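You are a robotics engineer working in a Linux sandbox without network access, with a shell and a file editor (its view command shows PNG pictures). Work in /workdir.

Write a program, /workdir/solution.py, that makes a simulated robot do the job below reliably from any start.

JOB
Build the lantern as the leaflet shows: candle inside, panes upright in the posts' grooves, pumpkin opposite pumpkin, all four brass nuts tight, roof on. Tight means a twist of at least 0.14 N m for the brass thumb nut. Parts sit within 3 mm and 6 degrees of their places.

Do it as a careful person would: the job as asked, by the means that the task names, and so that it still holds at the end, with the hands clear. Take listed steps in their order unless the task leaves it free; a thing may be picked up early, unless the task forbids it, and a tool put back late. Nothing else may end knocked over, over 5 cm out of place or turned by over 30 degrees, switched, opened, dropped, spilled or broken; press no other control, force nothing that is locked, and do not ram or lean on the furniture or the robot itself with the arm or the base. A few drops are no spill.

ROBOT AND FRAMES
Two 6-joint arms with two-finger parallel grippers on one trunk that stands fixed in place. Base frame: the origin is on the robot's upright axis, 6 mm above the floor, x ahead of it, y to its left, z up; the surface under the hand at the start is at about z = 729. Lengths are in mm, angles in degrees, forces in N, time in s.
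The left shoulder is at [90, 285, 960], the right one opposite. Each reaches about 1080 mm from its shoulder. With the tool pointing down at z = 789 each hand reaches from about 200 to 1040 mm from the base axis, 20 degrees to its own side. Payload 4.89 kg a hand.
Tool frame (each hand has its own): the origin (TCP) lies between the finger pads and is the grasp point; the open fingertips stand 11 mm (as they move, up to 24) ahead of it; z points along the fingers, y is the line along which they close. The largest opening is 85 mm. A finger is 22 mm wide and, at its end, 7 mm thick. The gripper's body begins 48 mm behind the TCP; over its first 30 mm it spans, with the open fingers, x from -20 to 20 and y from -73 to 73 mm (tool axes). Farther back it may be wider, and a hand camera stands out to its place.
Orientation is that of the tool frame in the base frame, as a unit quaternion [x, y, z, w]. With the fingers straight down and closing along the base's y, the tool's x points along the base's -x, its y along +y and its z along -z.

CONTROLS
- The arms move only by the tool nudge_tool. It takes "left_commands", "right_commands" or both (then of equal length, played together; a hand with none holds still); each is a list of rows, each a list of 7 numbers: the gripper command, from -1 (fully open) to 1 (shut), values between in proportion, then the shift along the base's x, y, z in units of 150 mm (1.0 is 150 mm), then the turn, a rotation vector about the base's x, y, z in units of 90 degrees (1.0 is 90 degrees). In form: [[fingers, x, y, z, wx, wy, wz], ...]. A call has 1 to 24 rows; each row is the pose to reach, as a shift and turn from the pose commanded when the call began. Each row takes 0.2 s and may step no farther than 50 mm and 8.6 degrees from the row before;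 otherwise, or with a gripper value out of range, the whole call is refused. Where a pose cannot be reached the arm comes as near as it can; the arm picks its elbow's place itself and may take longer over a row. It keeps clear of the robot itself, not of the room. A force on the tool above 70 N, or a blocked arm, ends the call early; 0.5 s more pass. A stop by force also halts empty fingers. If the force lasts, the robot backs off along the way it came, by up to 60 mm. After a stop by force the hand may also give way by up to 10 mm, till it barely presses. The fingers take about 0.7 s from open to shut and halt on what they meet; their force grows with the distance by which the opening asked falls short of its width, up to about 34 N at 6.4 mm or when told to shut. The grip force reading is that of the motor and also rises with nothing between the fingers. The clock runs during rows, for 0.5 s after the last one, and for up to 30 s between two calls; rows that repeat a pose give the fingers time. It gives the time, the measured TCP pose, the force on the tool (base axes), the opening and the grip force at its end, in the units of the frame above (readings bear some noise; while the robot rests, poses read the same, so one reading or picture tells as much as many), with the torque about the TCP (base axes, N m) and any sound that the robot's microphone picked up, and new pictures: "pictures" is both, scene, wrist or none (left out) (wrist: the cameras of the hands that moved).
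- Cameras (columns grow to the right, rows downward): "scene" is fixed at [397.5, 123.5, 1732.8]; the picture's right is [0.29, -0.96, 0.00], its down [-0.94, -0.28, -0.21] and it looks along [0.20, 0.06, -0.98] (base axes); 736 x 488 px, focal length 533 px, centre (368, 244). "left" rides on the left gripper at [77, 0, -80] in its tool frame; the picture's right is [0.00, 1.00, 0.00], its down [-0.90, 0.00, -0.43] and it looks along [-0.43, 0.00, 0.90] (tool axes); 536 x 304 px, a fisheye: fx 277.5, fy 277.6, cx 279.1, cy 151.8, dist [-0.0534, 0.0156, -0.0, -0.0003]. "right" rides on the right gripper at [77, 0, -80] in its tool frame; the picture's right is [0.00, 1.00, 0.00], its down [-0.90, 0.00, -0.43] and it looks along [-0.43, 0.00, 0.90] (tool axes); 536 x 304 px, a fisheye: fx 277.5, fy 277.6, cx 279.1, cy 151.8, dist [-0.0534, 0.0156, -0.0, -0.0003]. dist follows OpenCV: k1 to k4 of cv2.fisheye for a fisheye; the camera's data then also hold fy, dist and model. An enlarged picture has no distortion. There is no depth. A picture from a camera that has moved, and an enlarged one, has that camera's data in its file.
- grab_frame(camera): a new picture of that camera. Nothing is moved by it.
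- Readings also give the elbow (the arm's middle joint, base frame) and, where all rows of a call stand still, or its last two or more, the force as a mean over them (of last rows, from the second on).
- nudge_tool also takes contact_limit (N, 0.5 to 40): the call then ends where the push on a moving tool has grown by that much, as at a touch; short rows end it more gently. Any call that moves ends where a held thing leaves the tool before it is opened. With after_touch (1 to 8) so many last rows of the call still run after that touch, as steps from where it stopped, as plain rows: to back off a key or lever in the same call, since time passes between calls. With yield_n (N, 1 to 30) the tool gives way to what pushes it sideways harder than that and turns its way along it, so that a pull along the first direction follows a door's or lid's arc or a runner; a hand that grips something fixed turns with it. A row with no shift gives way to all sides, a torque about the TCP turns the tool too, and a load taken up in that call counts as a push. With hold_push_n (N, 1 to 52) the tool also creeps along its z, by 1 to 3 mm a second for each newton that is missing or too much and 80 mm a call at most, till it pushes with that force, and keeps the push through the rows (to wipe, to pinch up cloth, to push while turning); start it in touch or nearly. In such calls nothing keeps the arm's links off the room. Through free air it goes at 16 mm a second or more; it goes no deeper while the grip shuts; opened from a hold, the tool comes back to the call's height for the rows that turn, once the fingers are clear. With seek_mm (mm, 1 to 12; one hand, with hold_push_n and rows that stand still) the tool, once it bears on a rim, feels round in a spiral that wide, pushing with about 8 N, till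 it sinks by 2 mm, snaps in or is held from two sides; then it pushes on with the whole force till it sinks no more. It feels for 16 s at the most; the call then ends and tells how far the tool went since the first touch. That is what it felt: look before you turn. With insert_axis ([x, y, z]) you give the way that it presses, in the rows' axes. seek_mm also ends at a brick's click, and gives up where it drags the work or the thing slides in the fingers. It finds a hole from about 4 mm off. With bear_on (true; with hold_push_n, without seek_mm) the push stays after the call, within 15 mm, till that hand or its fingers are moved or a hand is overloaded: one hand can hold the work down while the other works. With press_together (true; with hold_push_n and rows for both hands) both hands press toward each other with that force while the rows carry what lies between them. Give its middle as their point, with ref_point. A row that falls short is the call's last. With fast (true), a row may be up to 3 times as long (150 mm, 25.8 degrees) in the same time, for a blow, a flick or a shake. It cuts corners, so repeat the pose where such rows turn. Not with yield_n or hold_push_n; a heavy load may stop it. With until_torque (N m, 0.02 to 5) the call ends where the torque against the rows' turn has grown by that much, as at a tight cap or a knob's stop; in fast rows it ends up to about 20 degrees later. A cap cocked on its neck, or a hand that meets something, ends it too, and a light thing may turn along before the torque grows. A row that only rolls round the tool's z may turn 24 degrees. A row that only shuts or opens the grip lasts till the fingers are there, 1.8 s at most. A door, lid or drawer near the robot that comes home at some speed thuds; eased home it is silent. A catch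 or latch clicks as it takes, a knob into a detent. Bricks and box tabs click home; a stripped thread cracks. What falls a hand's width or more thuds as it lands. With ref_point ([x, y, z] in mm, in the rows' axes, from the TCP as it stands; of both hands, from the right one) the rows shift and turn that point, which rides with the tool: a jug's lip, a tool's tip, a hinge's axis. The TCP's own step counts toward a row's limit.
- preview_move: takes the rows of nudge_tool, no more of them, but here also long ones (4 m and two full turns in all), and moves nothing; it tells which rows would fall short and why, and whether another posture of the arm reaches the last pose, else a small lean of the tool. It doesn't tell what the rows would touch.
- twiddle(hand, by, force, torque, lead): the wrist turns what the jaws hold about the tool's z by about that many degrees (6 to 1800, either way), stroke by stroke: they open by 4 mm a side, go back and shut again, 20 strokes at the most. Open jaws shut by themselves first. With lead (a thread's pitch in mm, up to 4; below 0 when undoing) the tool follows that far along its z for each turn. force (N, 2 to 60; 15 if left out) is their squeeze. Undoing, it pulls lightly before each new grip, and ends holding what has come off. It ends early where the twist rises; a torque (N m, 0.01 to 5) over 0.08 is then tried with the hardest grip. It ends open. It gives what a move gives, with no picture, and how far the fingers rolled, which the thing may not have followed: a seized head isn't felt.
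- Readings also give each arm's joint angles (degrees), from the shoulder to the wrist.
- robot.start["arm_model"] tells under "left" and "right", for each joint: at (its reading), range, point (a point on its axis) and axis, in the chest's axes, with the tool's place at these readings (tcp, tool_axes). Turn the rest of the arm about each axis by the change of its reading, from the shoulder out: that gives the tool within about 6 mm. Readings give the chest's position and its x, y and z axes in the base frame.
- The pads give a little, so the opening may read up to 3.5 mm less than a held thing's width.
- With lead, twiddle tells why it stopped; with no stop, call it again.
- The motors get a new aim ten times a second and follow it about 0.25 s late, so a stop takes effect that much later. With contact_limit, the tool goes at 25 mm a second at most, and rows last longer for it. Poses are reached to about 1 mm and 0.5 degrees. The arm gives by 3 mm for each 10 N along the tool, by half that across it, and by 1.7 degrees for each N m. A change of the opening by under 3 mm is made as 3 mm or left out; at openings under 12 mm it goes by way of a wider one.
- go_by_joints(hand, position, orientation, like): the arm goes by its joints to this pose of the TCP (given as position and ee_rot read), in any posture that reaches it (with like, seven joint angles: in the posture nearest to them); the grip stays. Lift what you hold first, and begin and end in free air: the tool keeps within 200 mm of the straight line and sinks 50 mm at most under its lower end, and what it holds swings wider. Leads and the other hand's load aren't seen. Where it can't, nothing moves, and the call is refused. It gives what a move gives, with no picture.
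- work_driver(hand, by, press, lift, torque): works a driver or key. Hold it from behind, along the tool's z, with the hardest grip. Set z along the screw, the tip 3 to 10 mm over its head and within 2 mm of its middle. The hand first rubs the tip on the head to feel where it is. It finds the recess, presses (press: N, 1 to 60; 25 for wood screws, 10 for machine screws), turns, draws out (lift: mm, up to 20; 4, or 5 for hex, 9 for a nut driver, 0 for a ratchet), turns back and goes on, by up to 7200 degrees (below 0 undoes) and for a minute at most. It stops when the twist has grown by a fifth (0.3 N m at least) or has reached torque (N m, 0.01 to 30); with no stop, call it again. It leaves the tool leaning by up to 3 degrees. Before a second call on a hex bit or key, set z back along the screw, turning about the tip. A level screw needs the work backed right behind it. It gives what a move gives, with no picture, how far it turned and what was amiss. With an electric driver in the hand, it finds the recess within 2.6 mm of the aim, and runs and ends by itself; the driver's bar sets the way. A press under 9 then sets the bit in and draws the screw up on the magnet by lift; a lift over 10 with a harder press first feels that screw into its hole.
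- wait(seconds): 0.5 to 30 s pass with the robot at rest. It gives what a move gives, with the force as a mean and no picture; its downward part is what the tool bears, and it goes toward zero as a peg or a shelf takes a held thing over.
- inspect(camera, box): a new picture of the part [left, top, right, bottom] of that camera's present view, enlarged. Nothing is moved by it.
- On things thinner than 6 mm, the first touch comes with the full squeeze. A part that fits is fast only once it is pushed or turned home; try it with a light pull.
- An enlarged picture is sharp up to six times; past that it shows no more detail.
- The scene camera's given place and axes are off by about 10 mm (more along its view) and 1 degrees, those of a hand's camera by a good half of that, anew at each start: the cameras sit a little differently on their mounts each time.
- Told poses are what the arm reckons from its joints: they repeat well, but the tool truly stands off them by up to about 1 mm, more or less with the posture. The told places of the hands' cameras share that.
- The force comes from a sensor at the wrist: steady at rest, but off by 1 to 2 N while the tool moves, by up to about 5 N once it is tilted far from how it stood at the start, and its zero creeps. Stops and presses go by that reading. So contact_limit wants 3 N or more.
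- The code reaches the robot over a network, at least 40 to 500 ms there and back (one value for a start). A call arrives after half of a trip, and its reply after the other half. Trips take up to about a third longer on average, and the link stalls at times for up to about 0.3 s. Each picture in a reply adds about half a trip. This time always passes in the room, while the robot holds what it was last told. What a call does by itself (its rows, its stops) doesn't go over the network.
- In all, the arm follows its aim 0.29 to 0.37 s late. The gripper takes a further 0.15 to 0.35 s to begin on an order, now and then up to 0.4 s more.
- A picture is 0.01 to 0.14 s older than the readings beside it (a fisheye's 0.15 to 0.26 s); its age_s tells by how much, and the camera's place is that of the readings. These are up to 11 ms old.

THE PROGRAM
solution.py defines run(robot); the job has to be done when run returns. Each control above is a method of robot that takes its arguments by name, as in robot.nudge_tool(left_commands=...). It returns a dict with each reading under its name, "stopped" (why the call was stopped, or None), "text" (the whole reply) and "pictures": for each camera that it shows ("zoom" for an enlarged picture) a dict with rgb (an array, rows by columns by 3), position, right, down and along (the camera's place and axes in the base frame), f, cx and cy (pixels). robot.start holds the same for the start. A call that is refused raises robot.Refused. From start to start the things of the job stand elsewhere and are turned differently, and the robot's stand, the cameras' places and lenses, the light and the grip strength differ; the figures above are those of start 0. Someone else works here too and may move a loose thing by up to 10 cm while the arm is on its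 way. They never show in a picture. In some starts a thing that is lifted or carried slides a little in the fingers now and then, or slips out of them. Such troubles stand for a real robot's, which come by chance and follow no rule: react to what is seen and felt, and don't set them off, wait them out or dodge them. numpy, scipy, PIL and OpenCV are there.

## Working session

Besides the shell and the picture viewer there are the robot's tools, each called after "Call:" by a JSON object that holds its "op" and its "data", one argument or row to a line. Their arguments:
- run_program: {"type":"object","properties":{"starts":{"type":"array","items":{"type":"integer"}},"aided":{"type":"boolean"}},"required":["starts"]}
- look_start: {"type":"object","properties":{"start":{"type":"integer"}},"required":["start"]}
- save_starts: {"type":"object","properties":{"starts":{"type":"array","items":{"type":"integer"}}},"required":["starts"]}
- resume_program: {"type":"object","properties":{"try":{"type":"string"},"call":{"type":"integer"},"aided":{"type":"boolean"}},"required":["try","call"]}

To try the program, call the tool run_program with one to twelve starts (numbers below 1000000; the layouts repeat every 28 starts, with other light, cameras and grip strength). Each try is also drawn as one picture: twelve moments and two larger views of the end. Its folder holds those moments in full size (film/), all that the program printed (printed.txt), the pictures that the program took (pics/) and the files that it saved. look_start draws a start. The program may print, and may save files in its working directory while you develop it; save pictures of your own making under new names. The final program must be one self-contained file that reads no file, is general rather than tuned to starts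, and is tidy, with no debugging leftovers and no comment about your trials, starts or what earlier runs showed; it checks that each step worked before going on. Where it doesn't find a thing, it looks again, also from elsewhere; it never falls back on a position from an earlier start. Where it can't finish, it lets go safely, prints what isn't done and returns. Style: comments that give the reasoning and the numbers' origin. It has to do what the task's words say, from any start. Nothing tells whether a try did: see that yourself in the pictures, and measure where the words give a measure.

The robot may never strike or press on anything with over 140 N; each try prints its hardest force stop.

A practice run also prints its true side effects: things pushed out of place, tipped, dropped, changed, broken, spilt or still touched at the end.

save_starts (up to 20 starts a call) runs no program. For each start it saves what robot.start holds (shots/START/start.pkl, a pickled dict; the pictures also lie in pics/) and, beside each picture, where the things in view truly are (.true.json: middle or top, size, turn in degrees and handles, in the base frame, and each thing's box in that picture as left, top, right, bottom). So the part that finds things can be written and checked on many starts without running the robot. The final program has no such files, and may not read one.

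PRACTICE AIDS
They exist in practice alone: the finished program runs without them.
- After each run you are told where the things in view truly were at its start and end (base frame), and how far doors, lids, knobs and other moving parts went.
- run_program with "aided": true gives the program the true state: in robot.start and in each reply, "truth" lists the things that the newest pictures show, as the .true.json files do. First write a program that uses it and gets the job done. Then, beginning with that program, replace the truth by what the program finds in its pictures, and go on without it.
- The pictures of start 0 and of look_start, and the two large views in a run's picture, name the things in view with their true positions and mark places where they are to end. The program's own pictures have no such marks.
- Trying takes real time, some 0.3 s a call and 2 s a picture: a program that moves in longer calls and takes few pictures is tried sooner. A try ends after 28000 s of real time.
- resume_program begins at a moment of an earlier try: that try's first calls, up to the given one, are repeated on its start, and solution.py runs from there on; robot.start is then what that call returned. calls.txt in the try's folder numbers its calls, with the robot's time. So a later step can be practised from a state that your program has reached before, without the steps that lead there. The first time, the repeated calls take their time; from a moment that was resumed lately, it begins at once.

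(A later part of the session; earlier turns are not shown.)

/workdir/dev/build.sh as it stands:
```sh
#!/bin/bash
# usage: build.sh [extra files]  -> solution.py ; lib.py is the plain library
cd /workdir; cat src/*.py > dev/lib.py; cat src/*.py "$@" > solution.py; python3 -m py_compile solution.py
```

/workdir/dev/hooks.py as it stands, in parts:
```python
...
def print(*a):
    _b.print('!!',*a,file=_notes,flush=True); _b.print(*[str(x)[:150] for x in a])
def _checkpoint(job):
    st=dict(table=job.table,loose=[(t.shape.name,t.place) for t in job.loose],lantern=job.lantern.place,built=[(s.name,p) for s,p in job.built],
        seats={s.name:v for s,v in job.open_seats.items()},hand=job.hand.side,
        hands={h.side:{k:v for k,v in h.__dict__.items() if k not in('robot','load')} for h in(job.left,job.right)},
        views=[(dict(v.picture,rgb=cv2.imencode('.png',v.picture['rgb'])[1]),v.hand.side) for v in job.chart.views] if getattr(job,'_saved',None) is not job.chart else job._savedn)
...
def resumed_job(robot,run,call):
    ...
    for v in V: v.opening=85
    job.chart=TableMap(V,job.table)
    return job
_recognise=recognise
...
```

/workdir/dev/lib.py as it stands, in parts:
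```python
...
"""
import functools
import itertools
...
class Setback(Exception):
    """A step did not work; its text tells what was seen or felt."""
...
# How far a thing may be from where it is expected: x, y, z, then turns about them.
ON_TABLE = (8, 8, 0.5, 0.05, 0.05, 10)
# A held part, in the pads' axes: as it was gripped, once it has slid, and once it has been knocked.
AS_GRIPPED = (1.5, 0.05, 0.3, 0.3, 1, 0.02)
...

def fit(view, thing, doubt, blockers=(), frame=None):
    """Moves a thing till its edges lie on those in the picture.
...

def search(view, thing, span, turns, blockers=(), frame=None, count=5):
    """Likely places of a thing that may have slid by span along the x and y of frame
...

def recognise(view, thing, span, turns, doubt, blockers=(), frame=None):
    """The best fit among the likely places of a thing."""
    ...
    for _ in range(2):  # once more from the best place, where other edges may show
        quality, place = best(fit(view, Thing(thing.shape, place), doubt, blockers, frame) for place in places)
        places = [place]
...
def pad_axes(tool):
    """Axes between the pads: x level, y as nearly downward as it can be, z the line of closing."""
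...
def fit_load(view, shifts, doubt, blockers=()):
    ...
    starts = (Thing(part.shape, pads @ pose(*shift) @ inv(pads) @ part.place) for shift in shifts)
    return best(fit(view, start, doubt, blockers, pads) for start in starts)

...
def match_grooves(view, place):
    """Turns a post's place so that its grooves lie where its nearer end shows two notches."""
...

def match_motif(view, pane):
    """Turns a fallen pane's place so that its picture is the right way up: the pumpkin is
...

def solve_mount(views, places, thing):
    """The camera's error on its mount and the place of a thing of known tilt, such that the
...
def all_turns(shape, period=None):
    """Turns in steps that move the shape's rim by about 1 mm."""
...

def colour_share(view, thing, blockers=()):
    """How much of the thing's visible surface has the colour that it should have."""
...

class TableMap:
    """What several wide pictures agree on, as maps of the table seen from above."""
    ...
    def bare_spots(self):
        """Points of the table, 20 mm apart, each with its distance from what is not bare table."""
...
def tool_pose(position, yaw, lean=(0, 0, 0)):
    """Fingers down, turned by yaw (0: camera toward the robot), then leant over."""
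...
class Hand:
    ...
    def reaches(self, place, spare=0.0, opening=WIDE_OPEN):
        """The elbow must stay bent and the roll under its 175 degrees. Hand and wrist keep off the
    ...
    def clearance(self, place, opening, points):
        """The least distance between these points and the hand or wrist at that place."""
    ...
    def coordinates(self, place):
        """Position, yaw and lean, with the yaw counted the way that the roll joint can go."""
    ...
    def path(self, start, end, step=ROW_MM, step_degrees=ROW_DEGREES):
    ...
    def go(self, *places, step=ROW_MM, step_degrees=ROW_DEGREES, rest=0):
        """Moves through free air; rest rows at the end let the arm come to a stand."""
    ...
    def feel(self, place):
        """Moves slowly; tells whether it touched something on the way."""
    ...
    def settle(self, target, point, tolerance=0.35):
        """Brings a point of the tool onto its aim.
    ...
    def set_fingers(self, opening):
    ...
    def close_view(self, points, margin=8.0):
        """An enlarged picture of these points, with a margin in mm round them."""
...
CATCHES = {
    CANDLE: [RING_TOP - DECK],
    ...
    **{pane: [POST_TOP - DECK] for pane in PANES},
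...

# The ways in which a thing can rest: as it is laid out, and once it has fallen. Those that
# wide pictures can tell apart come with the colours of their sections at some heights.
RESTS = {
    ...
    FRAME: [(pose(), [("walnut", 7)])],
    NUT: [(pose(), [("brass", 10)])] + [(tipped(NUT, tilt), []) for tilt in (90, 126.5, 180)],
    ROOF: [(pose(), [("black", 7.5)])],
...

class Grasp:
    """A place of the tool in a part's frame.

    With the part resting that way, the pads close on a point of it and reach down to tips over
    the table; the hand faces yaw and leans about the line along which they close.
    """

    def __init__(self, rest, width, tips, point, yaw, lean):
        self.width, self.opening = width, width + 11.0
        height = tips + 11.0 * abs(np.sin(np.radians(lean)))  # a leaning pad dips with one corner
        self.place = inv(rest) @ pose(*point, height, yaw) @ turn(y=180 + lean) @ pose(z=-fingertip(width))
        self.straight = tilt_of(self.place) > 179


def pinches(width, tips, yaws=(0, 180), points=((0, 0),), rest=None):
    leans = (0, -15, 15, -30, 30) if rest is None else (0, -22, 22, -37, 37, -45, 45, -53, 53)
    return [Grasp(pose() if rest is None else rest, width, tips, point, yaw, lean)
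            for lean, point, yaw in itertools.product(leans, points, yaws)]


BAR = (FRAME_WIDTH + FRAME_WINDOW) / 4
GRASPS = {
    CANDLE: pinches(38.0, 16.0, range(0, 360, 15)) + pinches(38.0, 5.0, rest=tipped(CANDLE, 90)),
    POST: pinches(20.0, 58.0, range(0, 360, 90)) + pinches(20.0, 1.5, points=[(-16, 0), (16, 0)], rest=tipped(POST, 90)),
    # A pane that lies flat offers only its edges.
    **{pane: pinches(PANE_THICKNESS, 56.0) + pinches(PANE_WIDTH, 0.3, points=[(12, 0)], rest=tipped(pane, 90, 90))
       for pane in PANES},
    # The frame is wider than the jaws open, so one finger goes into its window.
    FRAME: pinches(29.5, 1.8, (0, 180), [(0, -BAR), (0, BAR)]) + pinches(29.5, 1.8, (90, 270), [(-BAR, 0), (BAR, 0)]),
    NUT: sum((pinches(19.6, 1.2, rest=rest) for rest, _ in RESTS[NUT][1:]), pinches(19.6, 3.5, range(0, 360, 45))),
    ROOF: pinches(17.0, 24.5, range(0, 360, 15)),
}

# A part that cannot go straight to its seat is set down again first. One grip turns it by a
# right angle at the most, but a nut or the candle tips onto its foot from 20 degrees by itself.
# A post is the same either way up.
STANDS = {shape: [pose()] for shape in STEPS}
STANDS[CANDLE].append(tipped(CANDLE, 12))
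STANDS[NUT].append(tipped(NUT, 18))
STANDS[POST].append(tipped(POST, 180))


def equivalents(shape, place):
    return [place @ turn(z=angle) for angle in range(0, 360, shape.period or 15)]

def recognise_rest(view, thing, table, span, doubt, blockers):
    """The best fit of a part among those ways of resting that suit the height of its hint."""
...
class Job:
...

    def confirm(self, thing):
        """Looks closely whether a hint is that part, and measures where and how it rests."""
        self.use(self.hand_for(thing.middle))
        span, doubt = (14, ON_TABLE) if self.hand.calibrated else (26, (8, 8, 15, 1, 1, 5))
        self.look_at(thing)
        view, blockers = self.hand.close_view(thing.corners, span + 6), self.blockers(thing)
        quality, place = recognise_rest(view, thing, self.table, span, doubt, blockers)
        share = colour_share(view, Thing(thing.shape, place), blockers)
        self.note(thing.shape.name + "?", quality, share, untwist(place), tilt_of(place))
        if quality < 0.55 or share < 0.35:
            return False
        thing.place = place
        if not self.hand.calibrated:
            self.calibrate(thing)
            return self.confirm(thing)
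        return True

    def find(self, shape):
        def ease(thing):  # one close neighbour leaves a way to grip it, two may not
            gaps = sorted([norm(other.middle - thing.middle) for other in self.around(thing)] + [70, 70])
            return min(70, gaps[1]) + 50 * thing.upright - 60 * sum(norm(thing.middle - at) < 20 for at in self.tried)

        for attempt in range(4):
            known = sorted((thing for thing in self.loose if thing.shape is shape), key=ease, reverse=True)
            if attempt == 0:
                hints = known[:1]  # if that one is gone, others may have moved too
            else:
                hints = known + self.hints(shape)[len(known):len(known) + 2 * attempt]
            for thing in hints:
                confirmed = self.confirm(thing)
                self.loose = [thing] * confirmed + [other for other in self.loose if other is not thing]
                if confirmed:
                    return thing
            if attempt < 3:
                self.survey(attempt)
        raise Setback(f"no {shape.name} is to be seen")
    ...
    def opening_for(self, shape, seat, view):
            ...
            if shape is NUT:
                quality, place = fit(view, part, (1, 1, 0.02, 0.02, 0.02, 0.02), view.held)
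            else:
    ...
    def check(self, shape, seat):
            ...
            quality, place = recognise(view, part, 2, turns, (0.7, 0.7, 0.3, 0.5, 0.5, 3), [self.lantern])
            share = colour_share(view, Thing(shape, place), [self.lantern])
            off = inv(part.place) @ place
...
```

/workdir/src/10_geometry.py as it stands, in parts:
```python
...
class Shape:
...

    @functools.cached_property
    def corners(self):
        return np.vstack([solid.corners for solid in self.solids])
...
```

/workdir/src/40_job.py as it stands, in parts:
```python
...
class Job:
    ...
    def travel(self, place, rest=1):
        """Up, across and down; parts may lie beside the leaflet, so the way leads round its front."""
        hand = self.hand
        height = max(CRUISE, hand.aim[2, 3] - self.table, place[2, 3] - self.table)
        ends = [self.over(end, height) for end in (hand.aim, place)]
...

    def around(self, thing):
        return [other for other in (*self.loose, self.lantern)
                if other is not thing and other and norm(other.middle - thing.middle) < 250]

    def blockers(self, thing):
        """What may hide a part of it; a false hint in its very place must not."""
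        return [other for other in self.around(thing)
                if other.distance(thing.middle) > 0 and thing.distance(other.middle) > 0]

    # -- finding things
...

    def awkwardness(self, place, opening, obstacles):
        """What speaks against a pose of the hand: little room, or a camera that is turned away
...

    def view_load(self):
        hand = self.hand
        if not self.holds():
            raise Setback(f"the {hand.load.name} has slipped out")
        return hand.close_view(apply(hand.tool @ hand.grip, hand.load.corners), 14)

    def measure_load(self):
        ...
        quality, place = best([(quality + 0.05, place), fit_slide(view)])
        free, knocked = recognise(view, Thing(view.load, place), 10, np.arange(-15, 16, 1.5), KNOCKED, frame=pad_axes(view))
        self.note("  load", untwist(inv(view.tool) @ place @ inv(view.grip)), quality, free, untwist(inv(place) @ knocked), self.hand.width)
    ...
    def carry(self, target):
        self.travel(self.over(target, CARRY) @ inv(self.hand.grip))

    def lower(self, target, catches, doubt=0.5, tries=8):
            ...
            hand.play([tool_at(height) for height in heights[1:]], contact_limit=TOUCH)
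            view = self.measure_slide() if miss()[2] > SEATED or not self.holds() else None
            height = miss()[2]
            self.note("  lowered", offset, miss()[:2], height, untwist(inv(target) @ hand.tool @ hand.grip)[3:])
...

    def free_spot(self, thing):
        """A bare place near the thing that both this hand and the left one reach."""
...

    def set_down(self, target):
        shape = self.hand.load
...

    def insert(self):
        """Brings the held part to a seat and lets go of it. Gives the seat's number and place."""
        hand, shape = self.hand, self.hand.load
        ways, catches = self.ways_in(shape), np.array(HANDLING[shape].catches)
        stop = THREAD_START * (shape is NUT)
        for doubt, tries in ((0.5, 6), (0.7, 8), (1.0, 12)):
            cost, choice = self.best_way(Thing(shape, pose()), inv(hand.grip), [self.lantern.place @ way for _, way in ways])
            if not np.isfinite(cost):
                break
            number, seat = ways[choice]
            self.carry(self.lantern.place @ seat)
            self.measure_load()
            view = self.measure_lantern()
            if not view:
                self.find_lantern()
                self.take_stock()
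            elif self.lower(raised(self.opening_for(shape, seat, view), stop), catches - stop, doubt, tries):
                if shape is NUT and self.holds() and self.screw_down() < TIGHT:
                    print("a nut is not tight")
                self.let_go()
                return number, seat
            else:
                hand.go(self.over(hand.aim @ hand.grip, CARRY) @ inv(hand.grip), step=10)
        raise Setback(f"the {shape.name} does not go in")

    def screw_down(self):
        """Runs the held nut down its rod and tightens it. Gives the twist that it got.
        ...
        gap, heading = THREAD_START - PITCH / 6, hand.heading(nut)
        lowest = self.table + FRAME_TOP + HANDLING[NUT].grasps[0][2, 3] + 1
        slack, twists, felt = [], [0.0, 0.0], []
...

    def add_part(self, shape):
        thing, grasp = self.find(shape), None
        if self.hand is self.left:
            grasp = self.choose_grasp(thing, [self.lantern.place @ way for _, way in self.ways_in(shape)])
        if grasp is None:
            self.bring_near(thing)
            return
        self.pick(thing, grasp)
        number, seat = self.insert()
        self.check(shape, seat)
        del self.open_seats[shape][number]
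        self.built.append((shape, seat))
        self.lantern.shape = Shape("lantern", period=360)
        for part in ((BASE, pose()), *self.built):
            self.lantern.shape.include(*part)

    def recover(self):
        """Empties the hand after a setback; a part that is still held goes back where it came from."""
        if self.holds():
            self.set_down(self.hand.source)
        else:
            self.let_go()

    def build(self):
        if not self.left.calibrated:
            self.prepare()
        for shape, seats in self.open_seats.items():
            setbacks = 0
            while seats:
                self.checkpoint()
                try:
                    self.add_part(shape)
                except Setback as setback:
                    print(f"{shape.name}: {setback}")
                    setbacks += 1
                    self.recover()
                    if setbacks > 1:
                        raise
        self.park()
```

View /workdir/tmp/m1.png

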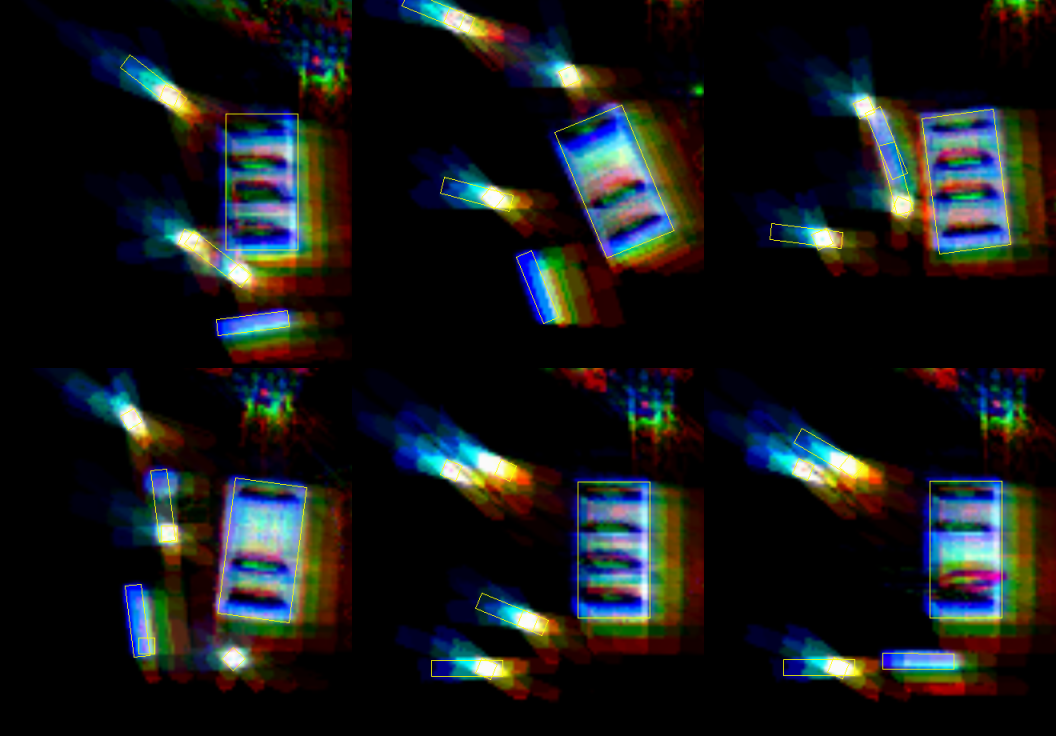

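View /workdir/tmp/m2.png

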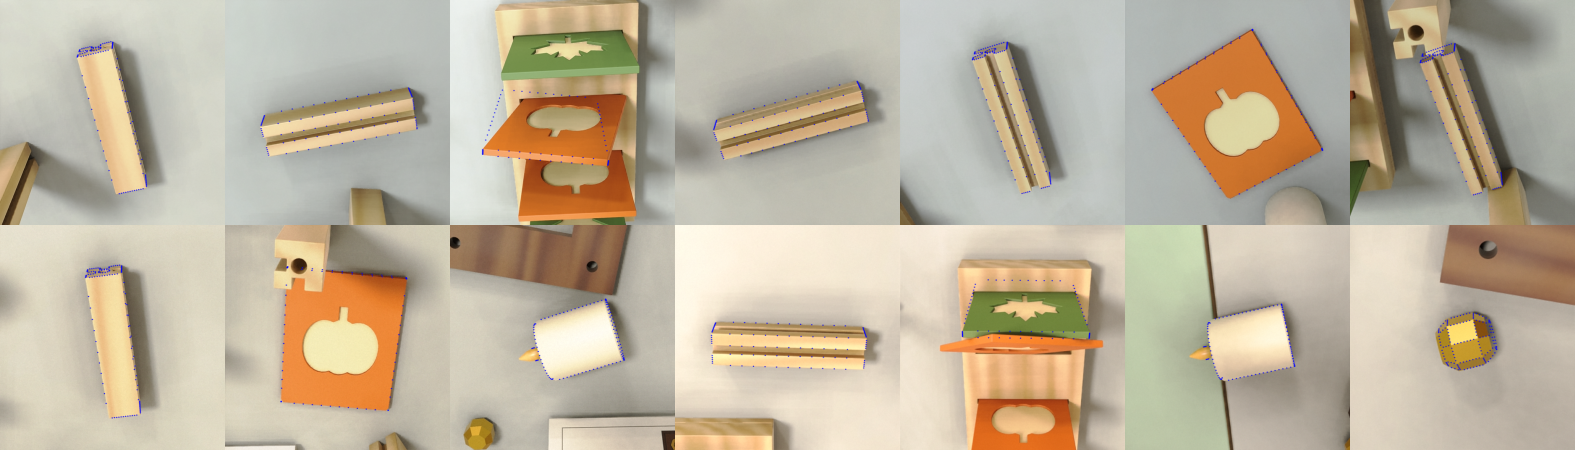

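```bash
cd /workdir && cat > tmp/e.py <<'E'
from sub import sub, between
sub('40_','''            if score > 0.1 and all(norm((thing.middle - other.middle)[:2]) > 20 for other in hints):
''','''            if score > 0.1 and not any(thing.overlaps(other) for other in hints):
''')
sub('10_','''    def covers(self''','''    def overlaps(self, other):
        return norm((self.middle - other.middle)[:2]) < 15 or self.distance(other.skin).min() < -6

    def covers(self''')
E
PYTHONPATH=dev python3 tmp/e.py; dev/build.sh; python3 tmp/hints.py 1 | grep -o "post[^|]*"; cat > tmp/regr.py <<'E'
import sys,time,collections; sys.path.insert(0,'/workdir/tmp')
from hints import *
R=collections.defaultdict(list)
for run,start in [(20,s) for s in (5,6,8,10,11,14,15,16,17)]+[(15,0),(15,13)]:
    V={v.n:v for v in logviews(run,start)}; S=states(run,start); F={f[0]:f for f in fits(run,start)}
    for l in open(f'runs/{run:03d}_start{start}/notes.txt'):
        if '?' not in l or 'lantern' in l: continue
        n=int(l.split()[0]); _,name,before,place,q0,err=F[n]; v=V.pop(n); v.hand.mount_error=err; st=S[max(k for k in S if k<n)]
        if np.allclose(err,np.eye(4)) or q0<.55: continue
        t=Thing(SH[name],before); B=[o for o in (Thing(SH[a],p) for a,p in st['loose']) if 20<norm(o.middle-t.middle)<250]
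        q,p=recognise_rest(v,t,st['table'],14,ON_TABLE,B); c=colour_share(v,Thing(t.shape,p),B); R[name].append((q,c))
        if tilt_of(p)>3 or norm((p-place)[:3,3])>1.5: print(run,start,n,name,q0,q,tilt_of(p),(p-place)[:3,3])
for k,v in R.items(): v=np.array(v); print(k,len(v),np.percentile(v[:,0],[0,10,50,90]),np.percentile(v[:,1],[0,10,50]))
E
python3 tmp/regr.py
```

```text
post u.72 u.67 L.66(2,t90) u.64 u.31X 
post L.72(1,t90) u.68 u.68 u.53 u.30X 
post u.70 u.67 u.67 L.66(1,t90) u.35X 
post L.72(2,t90) u.71 u.71 u.63 u.35X 
post u.73 u.68 u.63 L.52(4,t90) u.24X
post L.70(2,t90) u.69 u.68 u.67 u.28X 
post L.73(2,t90) u.70 u.62 u.51 u.25X 
candle 11 [0.77 0.78 0.83 0.86] [0.75 0.75 0.8 ]
post 49 [0.75 0.84 0.9  0.93] [0.35 0.65 0.81]
pumpkin pane 20 [0.73 0.82 0.94 0.97] [0.11 0.52 0.76]
leaf pane 20 [0.85 0.87 0.93 0.95] [0.47 0.47 0.83]
frame 10 [0.86 0.88 0.94 0.97] [0.89 0.89 0.9 ]
nut 40 [0.78 0.82 0.87 0.9 ] [0.77 0.83 0.87]
roof 9 [0.69 0.72 0.81 0.89] [0.79 0.9  0.99]
```

```bash
cd /workdir && python3 -c "import scipy,numpy,cv2,sys; print(scipy.__version__,numpy.__version__,cv2.__version__,sys.version)"; cat > tmp/e.py <<'E'
from sub import sub, between
between('25_','def fit(view','def search(','''def fit(views, thing, doubt, blockers=(), frame=None):
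    """Moves a thing till its edges lie on those in the pictures.

    doubt holds the standard deviations of its place, in the axes of frame (else upright
    axes at its middle). Gives the share of the edges that were met, and the new place.
    """
    sights = [(view, *view.visible_edges(thing, blockers)) for view in views]
    sights = [sight for sight in sights if len(sight[1]) >= 10]
    if not sights:
        return 0.0, thing.place
    frame = pose(*thing.middle) if frame is None else frame
    in_frame, stiffness, state = inv(frame) @ thing.place, np.power(doubt, -2.0), np.zeros(6)

    def place(at):
        return frame @ twist(at) @ in_frame

    def measure(reach, view, points, tangents):
        pixels, normals = view.outline(place(state), points, tangents)
        nudged = np.array([view.pixels(apply(place(state + 0.01 * step), points)) for step in np.eye(6)])
        return (*view.nearest_edges(pixels, normals, reach), ((nudged - pixels) * normals).sum(axis=2).T / 0.01)

    for reach in (7, 5, 3, 3):  # pixels
        offsets, trust, slopes = map(np.concatenate, zip(*(measure(reach, *sight) for sight in sights)))
        change = np.zeros(6)
        for tolerance in np.geomspace(reach / 2, reach / 6, 6):
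            # Neighbouring points share their errors, hence the weight of only a half each.
            weights = 0.5 * trust / (1 + ((offsets - slopes @ change) / tolerance) ** 2)
            change = np.linalg.solve(slopes.T * weights @ slopes + np.diag(stiffness),
                                     slopes.T * weights @ offsets - state * stiffness)
        state += change
    met = (trust > 0.1) * np.exp(-((offsets - slopes @ change) / 1.5) ** 2)
    return float(met.mean()), place(state)


''')
sub('25_','best(fit(view, Thing(thing.shape, place), doubt','best(fit([view], Thing(thing.shape, place), doubt')
sub('25_','best(fit(view, start,','best(fit([view], start,')
sub('40_','fit(view, part,','fit([view], part,',2)
sub('25_','''ON_TABLE = (8, 8, 0.5, 0.05, 0.05, 10)
''','''ON_TABLE = (8, 8, 0.2, 0.05, 0.05, 10)
ASKEW = (5, 5, 5, 8, 8, 8)
''')
sub('25_','''def recognise(view''','''def search_askew(views, thing, blockers, tries=4):
    """Places near the thing's, in any attitude, where its outline covers its colour in all views."""
    shape, gains = thing.shape, []
    for view in views:
        paint = ndimage.binary_fill_holes(view.coloured(shape.colour))
        alike = view.covered_by(other for other in blockers if other.shape.colour == shape.colour)
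        hidden = view.covered_by(other for other in blockers if other.shape is not RACK)
        gain = np.where(paint, 1 - alike, 0.7 * hidden - 1) / view.scale(thing.middle) ** 2
        gains.append(cv2.GaussianBlur(gain.astype(np.float32), (0, 0), view.scale(thing.middle)))
    faces = np.concatenate([solid.triangles for solid in shape.solids]) - shape.middle
    shares = (np.array([(i, j, 5 - i - j) for i in range(6) for j in range(6 - i)]) + 1 / 3) / 6

    def loss(states):
        turns = Rotation.from_rotvec(states[3:].T, degrees=True).as_matrix()
        placed = np.einsum("nij,fcj->nfci", turns, faces) + (thing.middle + states[:3].T)[:, None, None]
        total = 0.0
        for view, gain in zip(views, gains):
            corners = view.pixels(placed)
            areas = abs(np.linalg.det(corners[:, :, 1:] - corners[:, :, :1]))
            gained = sample(gain, (shares @ corners).reshape(len(placed), -1, 2))
            total -= (areas * gained.reshape(*areas.shape, -1).mean(axis=2)).sum(axis=1)
        return total

    bounds = [(-45, 45)] * 3 + [(-180, 180)] * 3
    results = [optimize.differential_evolution(loss, bounds, maxiter=150, popsize=25, recombination=0.9, seed=seed,
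                                               polish=False, updating="deferred", vectorized=True) for seed in range(tries)]
    return [pose(*thing.middle) @ twist(result.x) @ pose(*-shape.middle) for result in results]


def recognise(view''')
between('20_','''    @functools.cached_property
    def unblocked''','''    @functools.cached_property
    def lab''','''    def covered_by(self, things):
        """1 within the outlines of these things, else 0."""
        mask = np.zeros(self.picture["rgb"].shape[:2], np.float32)
        for thing in things:
            for solid in thing.shape.solids[:7 if thing.shape.name == "hand" else None]:  # the rest is behind the camera
                outline = self.pixels(apply(thing.place, solid.corners)).clip(-2000, 2000)
                cv2.fillConvexPoly(mask, cv2.convexHull(outline.astype(np.int32)), 1.0)
        return mask

    @functools.cached_property
    def unblocked(self):
        """1 where the picture shows the room, 0 on the fingers, their load and the black border."""
        mask = (1 - self.covered_by([self.gripper, *self.held])) * (self.picture["rgb"].max(axis=2) > 6)
        return cv2.erode(mask, np.ones((15, 15)))

''')
between('25_','def match_motif','def solve_mount','''def match_motif(views, pane):
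    """Turns a pane's place so that its picture is the right way up: the pumpkin is broad below
    the pane's middle, the leaf above it. If neither is to be seen, the higher end is the top."""
    view = max(views, key=lambda view: abs(apply(inv(pane.place), view.camera[:3, 3])[1]))
    spots = np.array([[(x, 0, 25.5 if pane.shape is PUMPKIN else 55.0) for x in (-8, -6, 6, 8)]])
    places = [pane.place, pane.place @ pose(z=PANE_HEIGHT) @ turn(y=180)]
    paint = view.coloured(pane.shape.colour)
    return min(places, key=lambda place: sample(paint, view.pixels(apply(place, spots))).mean() - 0.4 * place[2, 2])


''')
between('35_','def recognise_rest',None,'''def fit_rests(view, thing, table, span, doubt, blockers):
    """A part's fits, as (quality, place), for those ways of resting that suit the height of its hint."""
    shape, fits = thing.shape, []
    rests = [Thing(shape, pose(*thing.middle[:2], table) @ rest) for rest, _ in RESTS[shape]]
    misfits = np.array([abs(rest.middle[2] - thing.middle[2]) for rest in rests])
    for rest in itertools.compress(rests, misfits < misfits.min() + 4.5):
        quality, place = recognise(view, rest, span, all_turns(shape, None if rest.upright else 360), doubt, blockers)
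        fits.append((quality, tilted_like(rest.place, place)))
    return fits


def fit_anyhow(views, thing, table, blockers):
    """The best fit of a part that may as well lean on something as rest on the table."""
    rested = [place for view in views for _, place in fit_rests(view, thing, table, 14, ON_TABLE, blockers)]
    fits = []
    for places, doubt, bonus in ((rested, ON_TABLE, 0.06), (rested + search_askew(views, thing, blockers), ASKEW, 0)):
        for place in places:
            for _ in range(3):
                quality, place = fit(views, Thing(thing.shape, place), doubt, blockers)
            if colour_share(views, Thing(thing.shape, place), blockers) > 0.35:
                fits.append((quality + bonus, place))
    return best([(0.0, thing.place), *fits])


''')
between('25_','def colour_share','class TableMap','''def colour_share(views, thing, blockers=()):
    """How much of the thing's visible surface has the colour that it should have."""
    points, painted, seen = thing.skin, 0.0, 1
    for view in views:
        pixels = view.pixels(thing.middle + 0.93 * (points - thing.middle))
        shown = view.inside(pixels)
        for blocker in (thing, view.gripper, *blockers):
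            shown &= ~blocker.hides(points, view.camera[:3, 3])
        painted += sample(view.coloured(thing.shape.colour), pixels[None])[0, shown].sum()
        seen += shown.sum()
    return painted / seen


''')
sub('40_','share = colour_share(view, Thing(shape, place), [self.lantern])','share = colour_share([view], Thing(shape, place), [self.lantern])')
between('40_','    def confirm(','    def find(','''    def confirm(self, thing):
        """Looks closely whether a hint is that part, and measures where and how it rests."""
        self.use(self.hand_for(thing.middle))
        hand, shape, blockers = self.hand, thing.shape, self.blockers(thing)
        span, doubt = (14, ON_TABLE) if hand.calibrated else (26, (8, 8, 15, 1, 1, 5))
        self.look_at(thing)
        views = [hand.close_view(thing.corners, span + 6)]
        quality, place = best(fit_rests(views[0], thing, self.table, span, doubt, blockers))
        share = colour_share(views, Thing(shape, place), blockers)
        self.note(shape.name + "?", quality, share, untwist(place), tilt_of(place))
        if not hand.calibrated:
            if quality < 0.5 or share < 0.35:
                return False
            thing.place = place
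            self.calibrate(thing)
            return self.confirm(thing)
        # One picture won't do for a doubtful fit, nor tell the ends of a fallen nut apart.
        if quality < 0.72 or share < 0.35 or (shape is NUT and tilt_of(place) > 3):
            if views[0].coloured(shape.colour).mean() < 0.015:  # a part fills 3 % of the picture at least
                return False
            for offset in ((-20, 110, 0), (80, 0, 0), (-20, -110, 0)):
                self.look_at(thing, offset)
                views.append(hand.close_view(thing.corners, 28))
            quality, place = fit_anyhow(views, thing, self.table, blockers)
            self.note("  anyhow", quality, untwist(place), tilt_of(place))
            if quality < 0.6:
                return False
        thing.place = place
        if shape is POST and thing.upright:
            thing.place = match_grooves(views[0], place)
        if shape in PANES and not thing.upright:
            thing.place = match_motif(views, thing)
        return True

''')
E
PYTHONPATH=dev python3 tmp/e.py; dev/build.sh; cat > tmp/odd2.py <<'E'
import sys,time; sys.path.insert(0,'/workdir/tmp')
from hints import *
ims=[]
for d in sweeps():
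    if not d['k']: continue
    s=d['start']; V=[v for v in logviews(22,s,['odd'])]
    if len(V)<4: continue
    job=job_for(d); job.take_stock(); V[0].hand.mount_error=d['err']
    O=[(int(l.split()[0]),l) for l in open(f'runs/022_start{s}/notes.txt') if 'ODD' in l]
    for n,l in O:
        name=l.split('ODD ')[1].split(' [')[0]; c=np.array([float(x) for x in l.split('[')[1].split(']')[0].split()])+[0,0,d['table']]; sh=NAMES[name]
        h=min((t for t in job.loose if t.shape is sh),key=lambda t:norm(t.middle[:2]-c[:2])); W=[v for v in V if n<v.n<=n+8]
        t=time.time(); B=job.blockers(h); Q=[]
        for p in search_askew(W,h,B):
            for _ in range(3): q,p=fit(W,Thing(sh,p),ASKEW,B)
            Q.append(q)
        t1=time.time(); q,p=fit_anyhow(W,h,d['table'],B); T=Thing(sh,p)
        if sh in PANES: p=match_motif(W,T)
        print(s,sh.name,np.array(Q),f'{t1-t:.0f}s| q{q:.2f} {(T.middle-c).round(1)} t{tilt_of(p):.0f}/{l.split()[-1]} dir{np.degrees(np.arctan2(p[1,2],p[0,2])):.0f} {time.time()-t1:.0f}s')
        if s in(19,25) and sh in (PUMPKIN,NUT): ims+=[draw(v,[T]) for v in W]
cv2.imwrite('tmp/m2.png',montage(ims,6,.48))
E
python3 tmp/odd2.py
```

```text
1.16.1 2.3.5 4.12.0 3.13.15 (main, Aug  5 2026, 12:25:43) [GCC 15.3.0]
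19 post [0.75 0.69 0.69 0.75] 1s| q0.87 [ 0.6 -0.3  0.4] t90/90 dir101 5s
19 pumpkin pane [0.78 0.78 0.78 0.78] 1s| q0.78 [ 0.2 -0.3  0. ] t14/14 dir-87 3s
21 post [0.69 0.76 0.76 0.82] 1s| q0.87 [ 0.4  0.1 -1.6] t90/90 dir18 4s
21 pumpkin pane [0.72 0.72 0.72 0.72] 1s| q0.77 [ 0.1  0.8 -1.4] t90/90 dir-149 4s
22 post [0.64 0.72 0.64 0.64] 1s| q0.87 [ 0.7 -0.7  0.1] t90/90 dir19 5s
23 post [0.77 0.59 0.72 0.66] 1s| q0.80 [-1.3  0.3 -1.2] t90/90 dir7 5s
23 pumpkin pane [0.43 0.64 0.43 0.63] 1s| q0.69 [-1.3 -0.  -2. ] t90/90 dir174 4s
23 candle [0.63 0.73 0.73 0.74] 8s| q0.79 [-2.7  8.1 -1.3] t90/90 dir-72 11s
25 post [0.79 0.85 0.77 0.85] 1s| q0.90 [-0.  -0.1 -0.2] t90/90 dir-92 5s
25 pumpkin pane [0.78 0.78 0.78 0.78] 1s| q0.78 [0.8 0.1 0.1] t41/41 dir136 3s
25 candle [0.66 0.73 0.73 0.73] 8s| q0.79 [-1.2  8.  -0.2] t90/90 dir-77 11s
25 nut [0.21 0.21 0.23 0.22] 3s| q0.76 [ 0.1  0.1 -0.4] t85/85 dir-76 11s
```

View /workdir/tmp/m2.png

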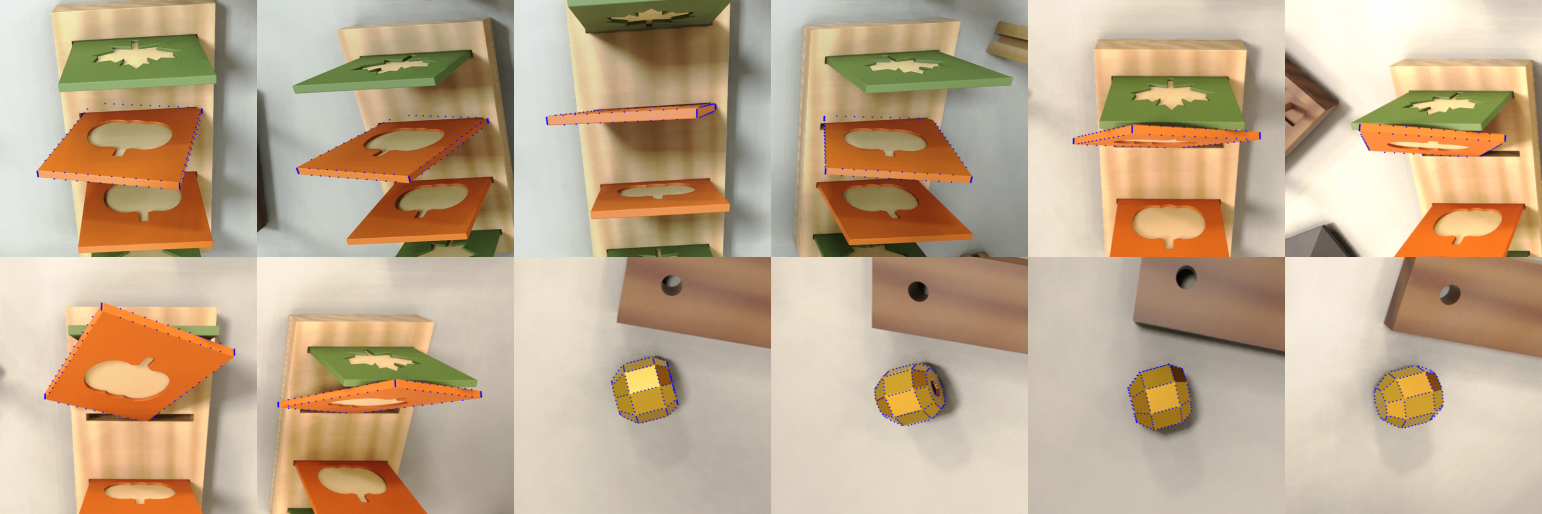

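```bash
cd /workdir && cat > tmp/e.py <<'E'
from sub import sub, between
sub('35_','''[(tipped(NUT, tilt), []) for tilt in (90, 126.5, 180)],''','''[(tipped(NUT, *way), []) for way in NUT_FACETS],''')
sub('35_','''# The ways in which''','''NUT_FACETS = [*itertools.product((58, 88, 128, 145), (0, 22.5)), (180, 0)]  # tilt and spin

# The ways in which''')
between('35_','class Grasp:','def equivalents','''class Grasp:
    """A place of the tool in a part's frame.

    With the part in that attitude, the pads close on a point of it and reach depth below that;
    the hand faces yaw and leans about the line along which they close.
    """

    def __init__(self, attitude, width, point, depth, yaw, lean):
        self.width, self.opening = width, width + 11.0
        dip = 11.0 * abs(np.sin(np.radians(lean)))  # of a leaning pad's lower corner
        tips = pose(*apply(attitude, point) + (dip - depth) * UP, yaw) @ turn(y=180 + lean)
        self.place = inv(attitude) @ tips @ pose(z=-fingertip(width))
        self.straight = lean == 0 and tilt_of(attitude) == 0
        self.risk = 2.0 * (depth < 5)


def standing_grasps(width, points, depths, yaws):
    return [Grasp(pose(), width, *way) for way in itertools.product(points, depths, yaws, (0, -15, 15, -30, 30))]


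BAR = (FRAME_WIDTH + FRAME_WINDOW) / 4
GRASPS = {
    CANDLE: standing_grasps(38.0, [(0, 0, 25)], [9], range(0, 360, 15)),
    POST: standing_grasps(20.0, [(0, 0, 74)], [16], range(0, 360, 90)),
    **{pane: standing_grasps(PANE_THICKNESS, [(0, 0, 74)], [18, 3], (0, 180)) for pane in PANES},
    # The frame is wider than the jaws open, so one finger goes into its window.
    FRAME: (standing_grasps(29.5, [(0, -BAR, 10), (0, BAR, 10)], [8.2], (0, 180))
            + standing_grasps(29.5, [(-BAR, 0, 10), (BAR, 0, 10)], [8.2], (90, 270))),
    NUT: standing_grasps(19.6, [(0, 0, 9.5)], [6], range(0, 360, 45)),
    ROOF: standing_grasps(17.0, [(0, 0, 33.5)], [9], range(0, 360, 15)),
}


class Fallen:
    """How a part that has fallen over is gripped across its axis and stood up.

    sides are the spins that bring two faces between the pads, stations the places on its axis,
    stands the tilts at which it may be let go. One grip turns it by a right angle at the most,
    but a squat part tips onto its foot by itself.
    """

    def __init__(self, width, sides, stations, depths, stands):
        self.width, self.sides, self.depths, self.stands = width, sides, depths, stands
        self.points = [station * UP for station in stations]

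    def spin(self, thing):
        return min(self.sides, key=lambda spin: (thing.place @ turn(z=-spin))[2, 0])

    def grasps(self, thing):
        attitude = turn(y=tilt_of(thing.place)) @ turn(z=self.spin(thing))
        ways = itertools.product(self.points, self.depths, (0, 180), (0, -20, 20, -35, 35, 45, -45, 54, -54))
        return [Grasp(attitude, self.width, *way) for way in ways]


FALLEN = {
    CANDLE: Fallen(38.0, range(0, 360, 2), [25], [13], (0, 12)),
    POST: Fallen(20.0, range(0, 360, 90), [29, 61], [8.5], (0, 180)),  # it is the same either way up
    **{pane: Fallen(PANE_WIDTH, (90, 270), [55], [12, 1.7], (0,)) for pane in PANES},  # by its edges
    NUT: Fallen(19.6, range(0, 360, 2), [9.3], [8, 6], (0, 18)),
    ROOF: Fallen(60.0, range(0, 360, 90), [7.5], [6], (0, 35)),
}


''')
between('40_','    def awkwardness(','    def view_load','''    def awkwardness(self, place, grasp, obstacles):
        """What speaks against a pose of the hand: little room, a lean, a camera that is turned
        away from the robot, and reaching over the next table."""
        hand, body = self.hand, Thing(gripper_shape(round(grasp.width)), place).corners
        if (180 - tilt_of(place) > MAX_LEAN or body[:, 2].min() < self.table - 0.7
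                or not all(hand.reaches(raised(place, lift), opening=grasp.opening)
                           for lift in (0, self.table + CRUISE + 60 - place[2, 3]))):
            return np.inf
        *_, yaw, lean_x, lean_y = hand.coordinates(place)
        return ((yaw / 90) ** 2 + (lean_x ** 2 + lean_y ** 2) / 45 ** 2
                + max(0, 12 - hand.clearance(place, grasp.opening, obstacles)) ** 2 / 8
                + max(0, NEXT_TABLE - self.from_leaflet(body)[:, 1].min()) / 15)

    def best_way(self, grasp, targets, obstacles):
        """The awkwardness and the number of the target to which that grasp brings a part best."""
        return min(((self.awkwardness(target @ grasp.place, grasp, obstacles), number)
                    for number, target in enumerate(targets)), default=(np.inf, 0))

    def obstacles(self, thing=None):
        """Points on all things but that one."""
        return np.vstack([other.skin for other in (self.blockers(thing, np.inf) if thing else [*self.loose, self.lantern])])

    def free_spots(self, thing):
        """A few bare places, roomy and near the thing, that both this hand and the left one reach."""
        radius, taken = norm((thing.corners - thing.middle)[:, :2], axis=1).max(), self.obstacles(thing)[::5, :2]
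        rated, spots = [], []
        for spot, room in self.chart.bare_spots():
            above = self.over(tool_pose((*spot, 0), 0), LOOK)
            x, y, _ = self.from_leaflet(above[:3, 3])
            if (room > radius and SWEEP_ROWS[0] - 40 < x < -radius - 60 and abs(y) < -NEXT_TABLE - 80
                    and self.left.reaches(above, spare=40) and self.hand.reaches(above, spare=20)):
                room = min(room, norm(taken - spot, axis=1).min(), radius + 90)
                rated.append((room - 0.05 * norm(spot - thing.middle[:2]), *spot))
        for _, *spot in sorted(rated, reverse=True):
            if all(norm(np.subtract(spot, other)) > 80 for other in spots):
                spots.append(spot)
        return spots[:4]

    def stopovers(self, thing):
        """Where a part may be set down, as (extra cost, places): standing, or else lying so that
        the hand can come at it from its top end next time."""
        shape, spots = thing.shape, self.free_spots(thing)
        fallen = None if thing.upright else FALLEN.get(shape)
        spin, stands = (fallen.spin(thing), fallen.stands) if fallen else (0, (0,))
        yield 6, [pose(*spot, self.table, yaw) @ tipped(shape, tilt, spin)
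                  for spot, yaw, tilt in itertools.product(spots, range(0, 360, 30), stands)]
        if fallen:
            obstacles, beds = self.obstacles(thing), [pose(*spot, self.table, yaw) for spot in spots for yaw in (0, -60, 60)]
            yield 20, [bed @ tipped(shape, 90, spin) for bed in beds
                       if self.awkwardness(bed @ tool_pose((30, 0, 30), 0, (0, 45, 0)), GRASPS[CANDLE][0], obstacles) < 4]

    def plan(self, thing):
        """The least awkward grasp, and the part's stopover if it cannot go straight to a seat."""
        shape, obstacles = thing.shape, self.obstacles(thing)
        grasps = GRASPS[shape] + (FALLEN[shape].grasps(thing) if shape in FALLEN and not thing.upright else [])
        picks = sorted(((grasp.risk + self.awkwardness(thing.place @ grasp.place, grasp, obstacles), grasp)
                        for grasp in grasps), key=lambda pick: pick[0])
        seats = [self.lantern.place @ way for _, way in self.ways_in(shape) if self.hand is self.left]
        least, choice = np.inf, None
        for extra, targets in itertools.chain([(0, seats)], self.stopovers(thing)):
            for cost, grasp in picks:
                if extra + cost < least - 0.5 and (grasp.straight or targets is not seats):
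                    more, number = self.best_way(grasp, targets, obstacles)
                    if extra + cost + more < least:
                        least, choice = extra + cost + more, (grasp, None if targets is seats else targets[number])
        self.note("  cost", least, *([self.hand.coordinates(place @ choice[0].place) for place in (thing.place, choice[1])] if choice and choice[1] is not None else []))
        if not choice:
            raise Setback(f"the {shape.name} cannot be gripped where it is")
        return choice

    def pick(self, thing, grasp):
        hand, shape = self.hand, thing.shape

        def short_by(distance):
            place = thing.place @ grasp.place
            return pose(*-distance * pad_axes(place)[:3, 1]) @ place

        def approach(place):
            if hand.feel(place):
                raise Setback(f"the hand touched something on its way to the {shape.name}")

        hand.opening = grasp.opening
        outlook = short_by(35 + max(-10, thing.corners[:, 2].max() - short_by(0)[2, 3]))
        self.travel(self.over(outlook, max(CRUISE, outlook[2, 3] - self.table)), rest=0)
        approach(outlook)
        # Someone may have moved it meanwhile; from here it is also measured best.
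        quality, place = recognise(hand.close_view(thing.corners), thing, 2, [0], ON_TABLE, self.blockers(thing))
        change = untwist(inv(thing.place) @ place)
        self.note("  again", quality, change)
        thing.place = place if shape.period else place @ turn(z=-change[5])
        if quality < 0.5 or (shape.period and norm(change[3:]) > 10):
            raise Setback(f"the {shape.name} is not as it was seen")
        approach(short_by(3))
        hand.settle(short_by(0), np.zeros(3), tolerance=0.6)
        grip = inv(hand.tool) @ thing.place
        hand.set_fingers(0)
        self.note("  gripped", hand.width, untwist(grip @ grasp.place), hand.force)
        if abs(hand.width - grasp.width) > 2.5:
            raise Setback(f"the jaws read {hand.width} mm, which is not the {shape.name}")
        # The pads centre it and square it up between them.
        hand.grip = twist(untwist(grip @ grasp.place) * [1, 0, 1, 0, 1, 0]) @ inv(grasp.place)
        hand.load, hand.grasp, hand.source = shape, grasp, thing.place
        self.loose.remove(thing)
        hand.go(raised(hand.aim, 25), step=8)
        self.lift(step=25)

    def lift(self, step):
        hand = self.hand
        hand.go(self.aloft(Thing(hand.load, hand.aim @ hand.grip)) @ inv(hand.grip), step=step)

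    def holds(self):
        return self.hand.load and self.hand.width > self.hand.grasp.width - 3

''')
sub('40_','''    def around(self, thing):
        return [other for other in (*self.loose, self.lantern)
                if other is not thing and other and norm(other.middle - thing.middle) < 250]

    def blockers(self, thing):
        """What may hide a part of it; a false hint in its very place must not."""
        return [other for other in self.around(thing)
                if other.distance(thing.middle) > 0 and thing.distance(other.middle) > 0]
''','''    def around(self, thing, radius=250):
        """What may hide it or be in the way; a false hint in its very place does neither."""
        return [other for other in (*self.loose, self.lantern)
                if other is not thing and norm(other.middle - thing.middle) < radius
                and other.distance(thing.middle) > 0 and thing.distance(other.middle) > 0]
''')
s=open('/workdir/src/40_job.py').read().replace('self.blockers(','self.around(').replace('frame=pad_axes(view))','frame=pad_axes(view.tool))'); open('/workdir/src/40_job.py','w').write(s)
sub('40_','''        self.travel(self.over(target, CARRY) @ inv(self.hand.grip))''','''        self.travel(self.aloft(Thing(self.hand.load, target)) @ inv(self.hand.grip))''')
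between('40_','    def free_spot(self','    def set_down','')
between('40_','    def insert(','    def screw_down','''    def insert(self):
        """Brings the held part to a seat. Gives the seat's number and place."""
        hand, shape = self.hand, self.hand.load
        ways, stop = self.ways_in(shape), THREAD_START * (shape is NUT)
        for doubt, tries in ((0.5, 6), (0.7, 8), (1.0, 12)):
            cost, choice = self.best_way(hand.grasp, [self.lantern.place @ way for _, way in ways], self.obstacles())
            if not np.isfinite(cost):
                break
            seat = ways[choice][1]
            self.carry(self.lantern.place @ seat)
            self.measure_load()
            view = self.measure_lantern()
            if not view:
                self.find_lantern()
                self.take_stock()
                continue
            target = raised(self.opening_for(shape, seat, view), stop)
            # A part that slips out on its way in may well have fallen into place.
            if self.lower(target, np.subtract(CATCHES[shape], stop), doubt, tries) or not self.holds():
                return ways[choice]
            self.lift(step=10)
        raise Setback(f"the {shape.name} does not go in")

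''')
sub('40_','''            view = self.measure_slide() if miss()[2] > SEATED or not self.holds() else None
''','''            if not self.holds():
                break
            view = self.measure_slide() if miss()[2] > SEATED else None
''')
sub('40_','''        hand = self.hand
        nut = (hand.tool''','''        hand, grasp = self.hand, self.hand.grasp
        nut = (hand.tool''')
s=open('/workdir/src/40_job.py').read().replace('HANDLING[NUT].grasps[0]','grasp.place').replace('HANDLING[NUT]','grasp'); open('/workdir/src/40_job.py','w').write(s)
between('40_','    def add_part(',None,'''    def add_part(self, shape):
        """Puts one such part on the lantern, or at least where it can be gripped for that."""
        thing = self.find(shape)
        self.tried.append(thing.middle)
        grasp, stopover = self.plan(thing)
        self.pick(thing, grasp)
        if stopover is not None:
            self.set_down(stopover)
            return
        number, seat = self.insert()
        if shape is NUT and self.screw_down() < TIGHT:
            self.faults.append("a nut is not tight")
        self.let_go()
        self.check(shape, seat)
        del self.open_seats[shape][number]
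        self.built.append((shape, seat))
        self.lantern.shape = Shape("lantern", period=360)
        for part in ((BASE, pose()), *self.built):
            self.lantern.shape.include(*part)

    def empty_hand(self):
        """A part that is still held goes back where it came from, by feel alone if need be."""
        hand = self.hand
        with contextlib.suppress(Setback):
            if self.holds():
                self.set_down(hand.source)
        if self.holds():
            hand.feel(self.over(hand.aim, 20))
        self.let_go()

    def persist(self, task, done, attempts):
        """Works at a task till it is done. After a setback, anything may lie elsewhere."""
        troubled = False
        for _ in range(attempts):
            try:
                if troubled:
                    self.empty_hand()
                    if self.left.calibrated:
                        self.survey()
                troubled = False
                self.checkpoint()
                task()
            except Setback as setback:
                print(f"Setback: {setback}.")
                troubled = True
            if done():
                return True
        return False

    def build(self):
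        going = self.persist(self.prepare, lambda: self.loose, 3)
        for shape, seats in self.open_seats.items():
            going = going and self.persist(lambda: self.add_part(shape), lambda: not seats, 8 + 3 * len(seats))
        for step in ([] if going else [self.empty_hand]) + [self.park]:
            with contextlib.suppress(Setback):
                step()
        self.faults += [f"{len(seats)} x {shape.name} not fitted" for shape, seats in self.open_seats.items() if seats]
        print("Not done: " + ", ".join(self.faults) + "." if self.faults else "The lantern is built.")


def run(robot):
    Job(robot).build()
''')
sub('00_','import functools','import contextlib\nimport functools')
sub('/workdir/dev/hooks.py','''def _checkpoint(job):
''','''def _checkpoint(job):
    if not job.loose: return
''')
sub('/workdir/dev/hooks.py',"st=dict(table=job.table,","st=dict(table=job.table,corner=job.corner.place,")
sub('/workdir/dev/hooks.py',"k not in('robot','load')","k not in('robot','load','corner','grasp')")
sub('/workdir/dev/hooks.py',"    job.chart=TableMap(V,job.table)\n","    job.chart=TableMap(V,job.table); job.find_leaflet(); job.rack=[t for t in job.loose if t.shape is RACK][0]\n")
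E
PYTHONPATH=dev python3 tmp/e.py; dev/build.sh; cat > tmp/plans.py <<'E'
import sys,time; sys.path.insert(0,'/workdir/tmp')
from hints import *
LOG=[]; Job.note=lambda j,*a:LOG.append(a)
def grow(job):
    job.lantern.shape=Shape('lantern')
    for part in((BASE,pose()),*job.built): job.lantern.shape.include(*part)
if __name__=='__main__':
  for d in sweeps():
    if d['k'] or (len(sys.argv)>1 and str(d['start']) not in sys.argv[1:]): continue
    job=job_for(d); T=truth(d['start']); job.lantern=[t for t in T if t.shape is BASE][0]; job.table=job.lantern.place[2,3]; job.loose=[t for t in T if t.shape is not BASE]; line=f"{d['start']}"; t0=time.time()
    for t in job.loose: t.place[2,3]=job.table+6*(t.shape in PANES)
    for shape,seats in job.open_seats.items():
        while seats:
            t=max((t for t in job.loose if t.shape is shape),key=lambda t:min(70,sorted([norm(o.middle-t.middle) for o in job.around(t)]+[70,70])[1])); job.hand=job.hand_for(t.middle)
            try: g,stop=job.plan(t)
            except Setback as e: line+=f' FAIL({shape.name} {t.middle[:2]} {job.hand.side})'; stop=None
            c=LOG[-1][1]
            if stop is not None: line+=f' {shape.name}>{job.hand.side[0]}{c:.0f}'+(f'(lean{180-tilt_of(g.place):.0f})' if not g.straight else ''); t.place=stop; continue
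            if c>4: line+=f' {shape.name}{c:.0f}'
            job.loose.remove(t); ways=job.ways_in(shape); k=job.best_way(g,[job.lantern.place@w for _,w in ways],job.obstacles())[1]; job.built.append((shape,ways[k][1])); del seats[ways[k][0]]; grow(job)
    print(line,f'{time.time()-t0:.0f}s',flush=True)
E
timeout 550 python3 tmp/plans.py
```

```text
(no output)
```

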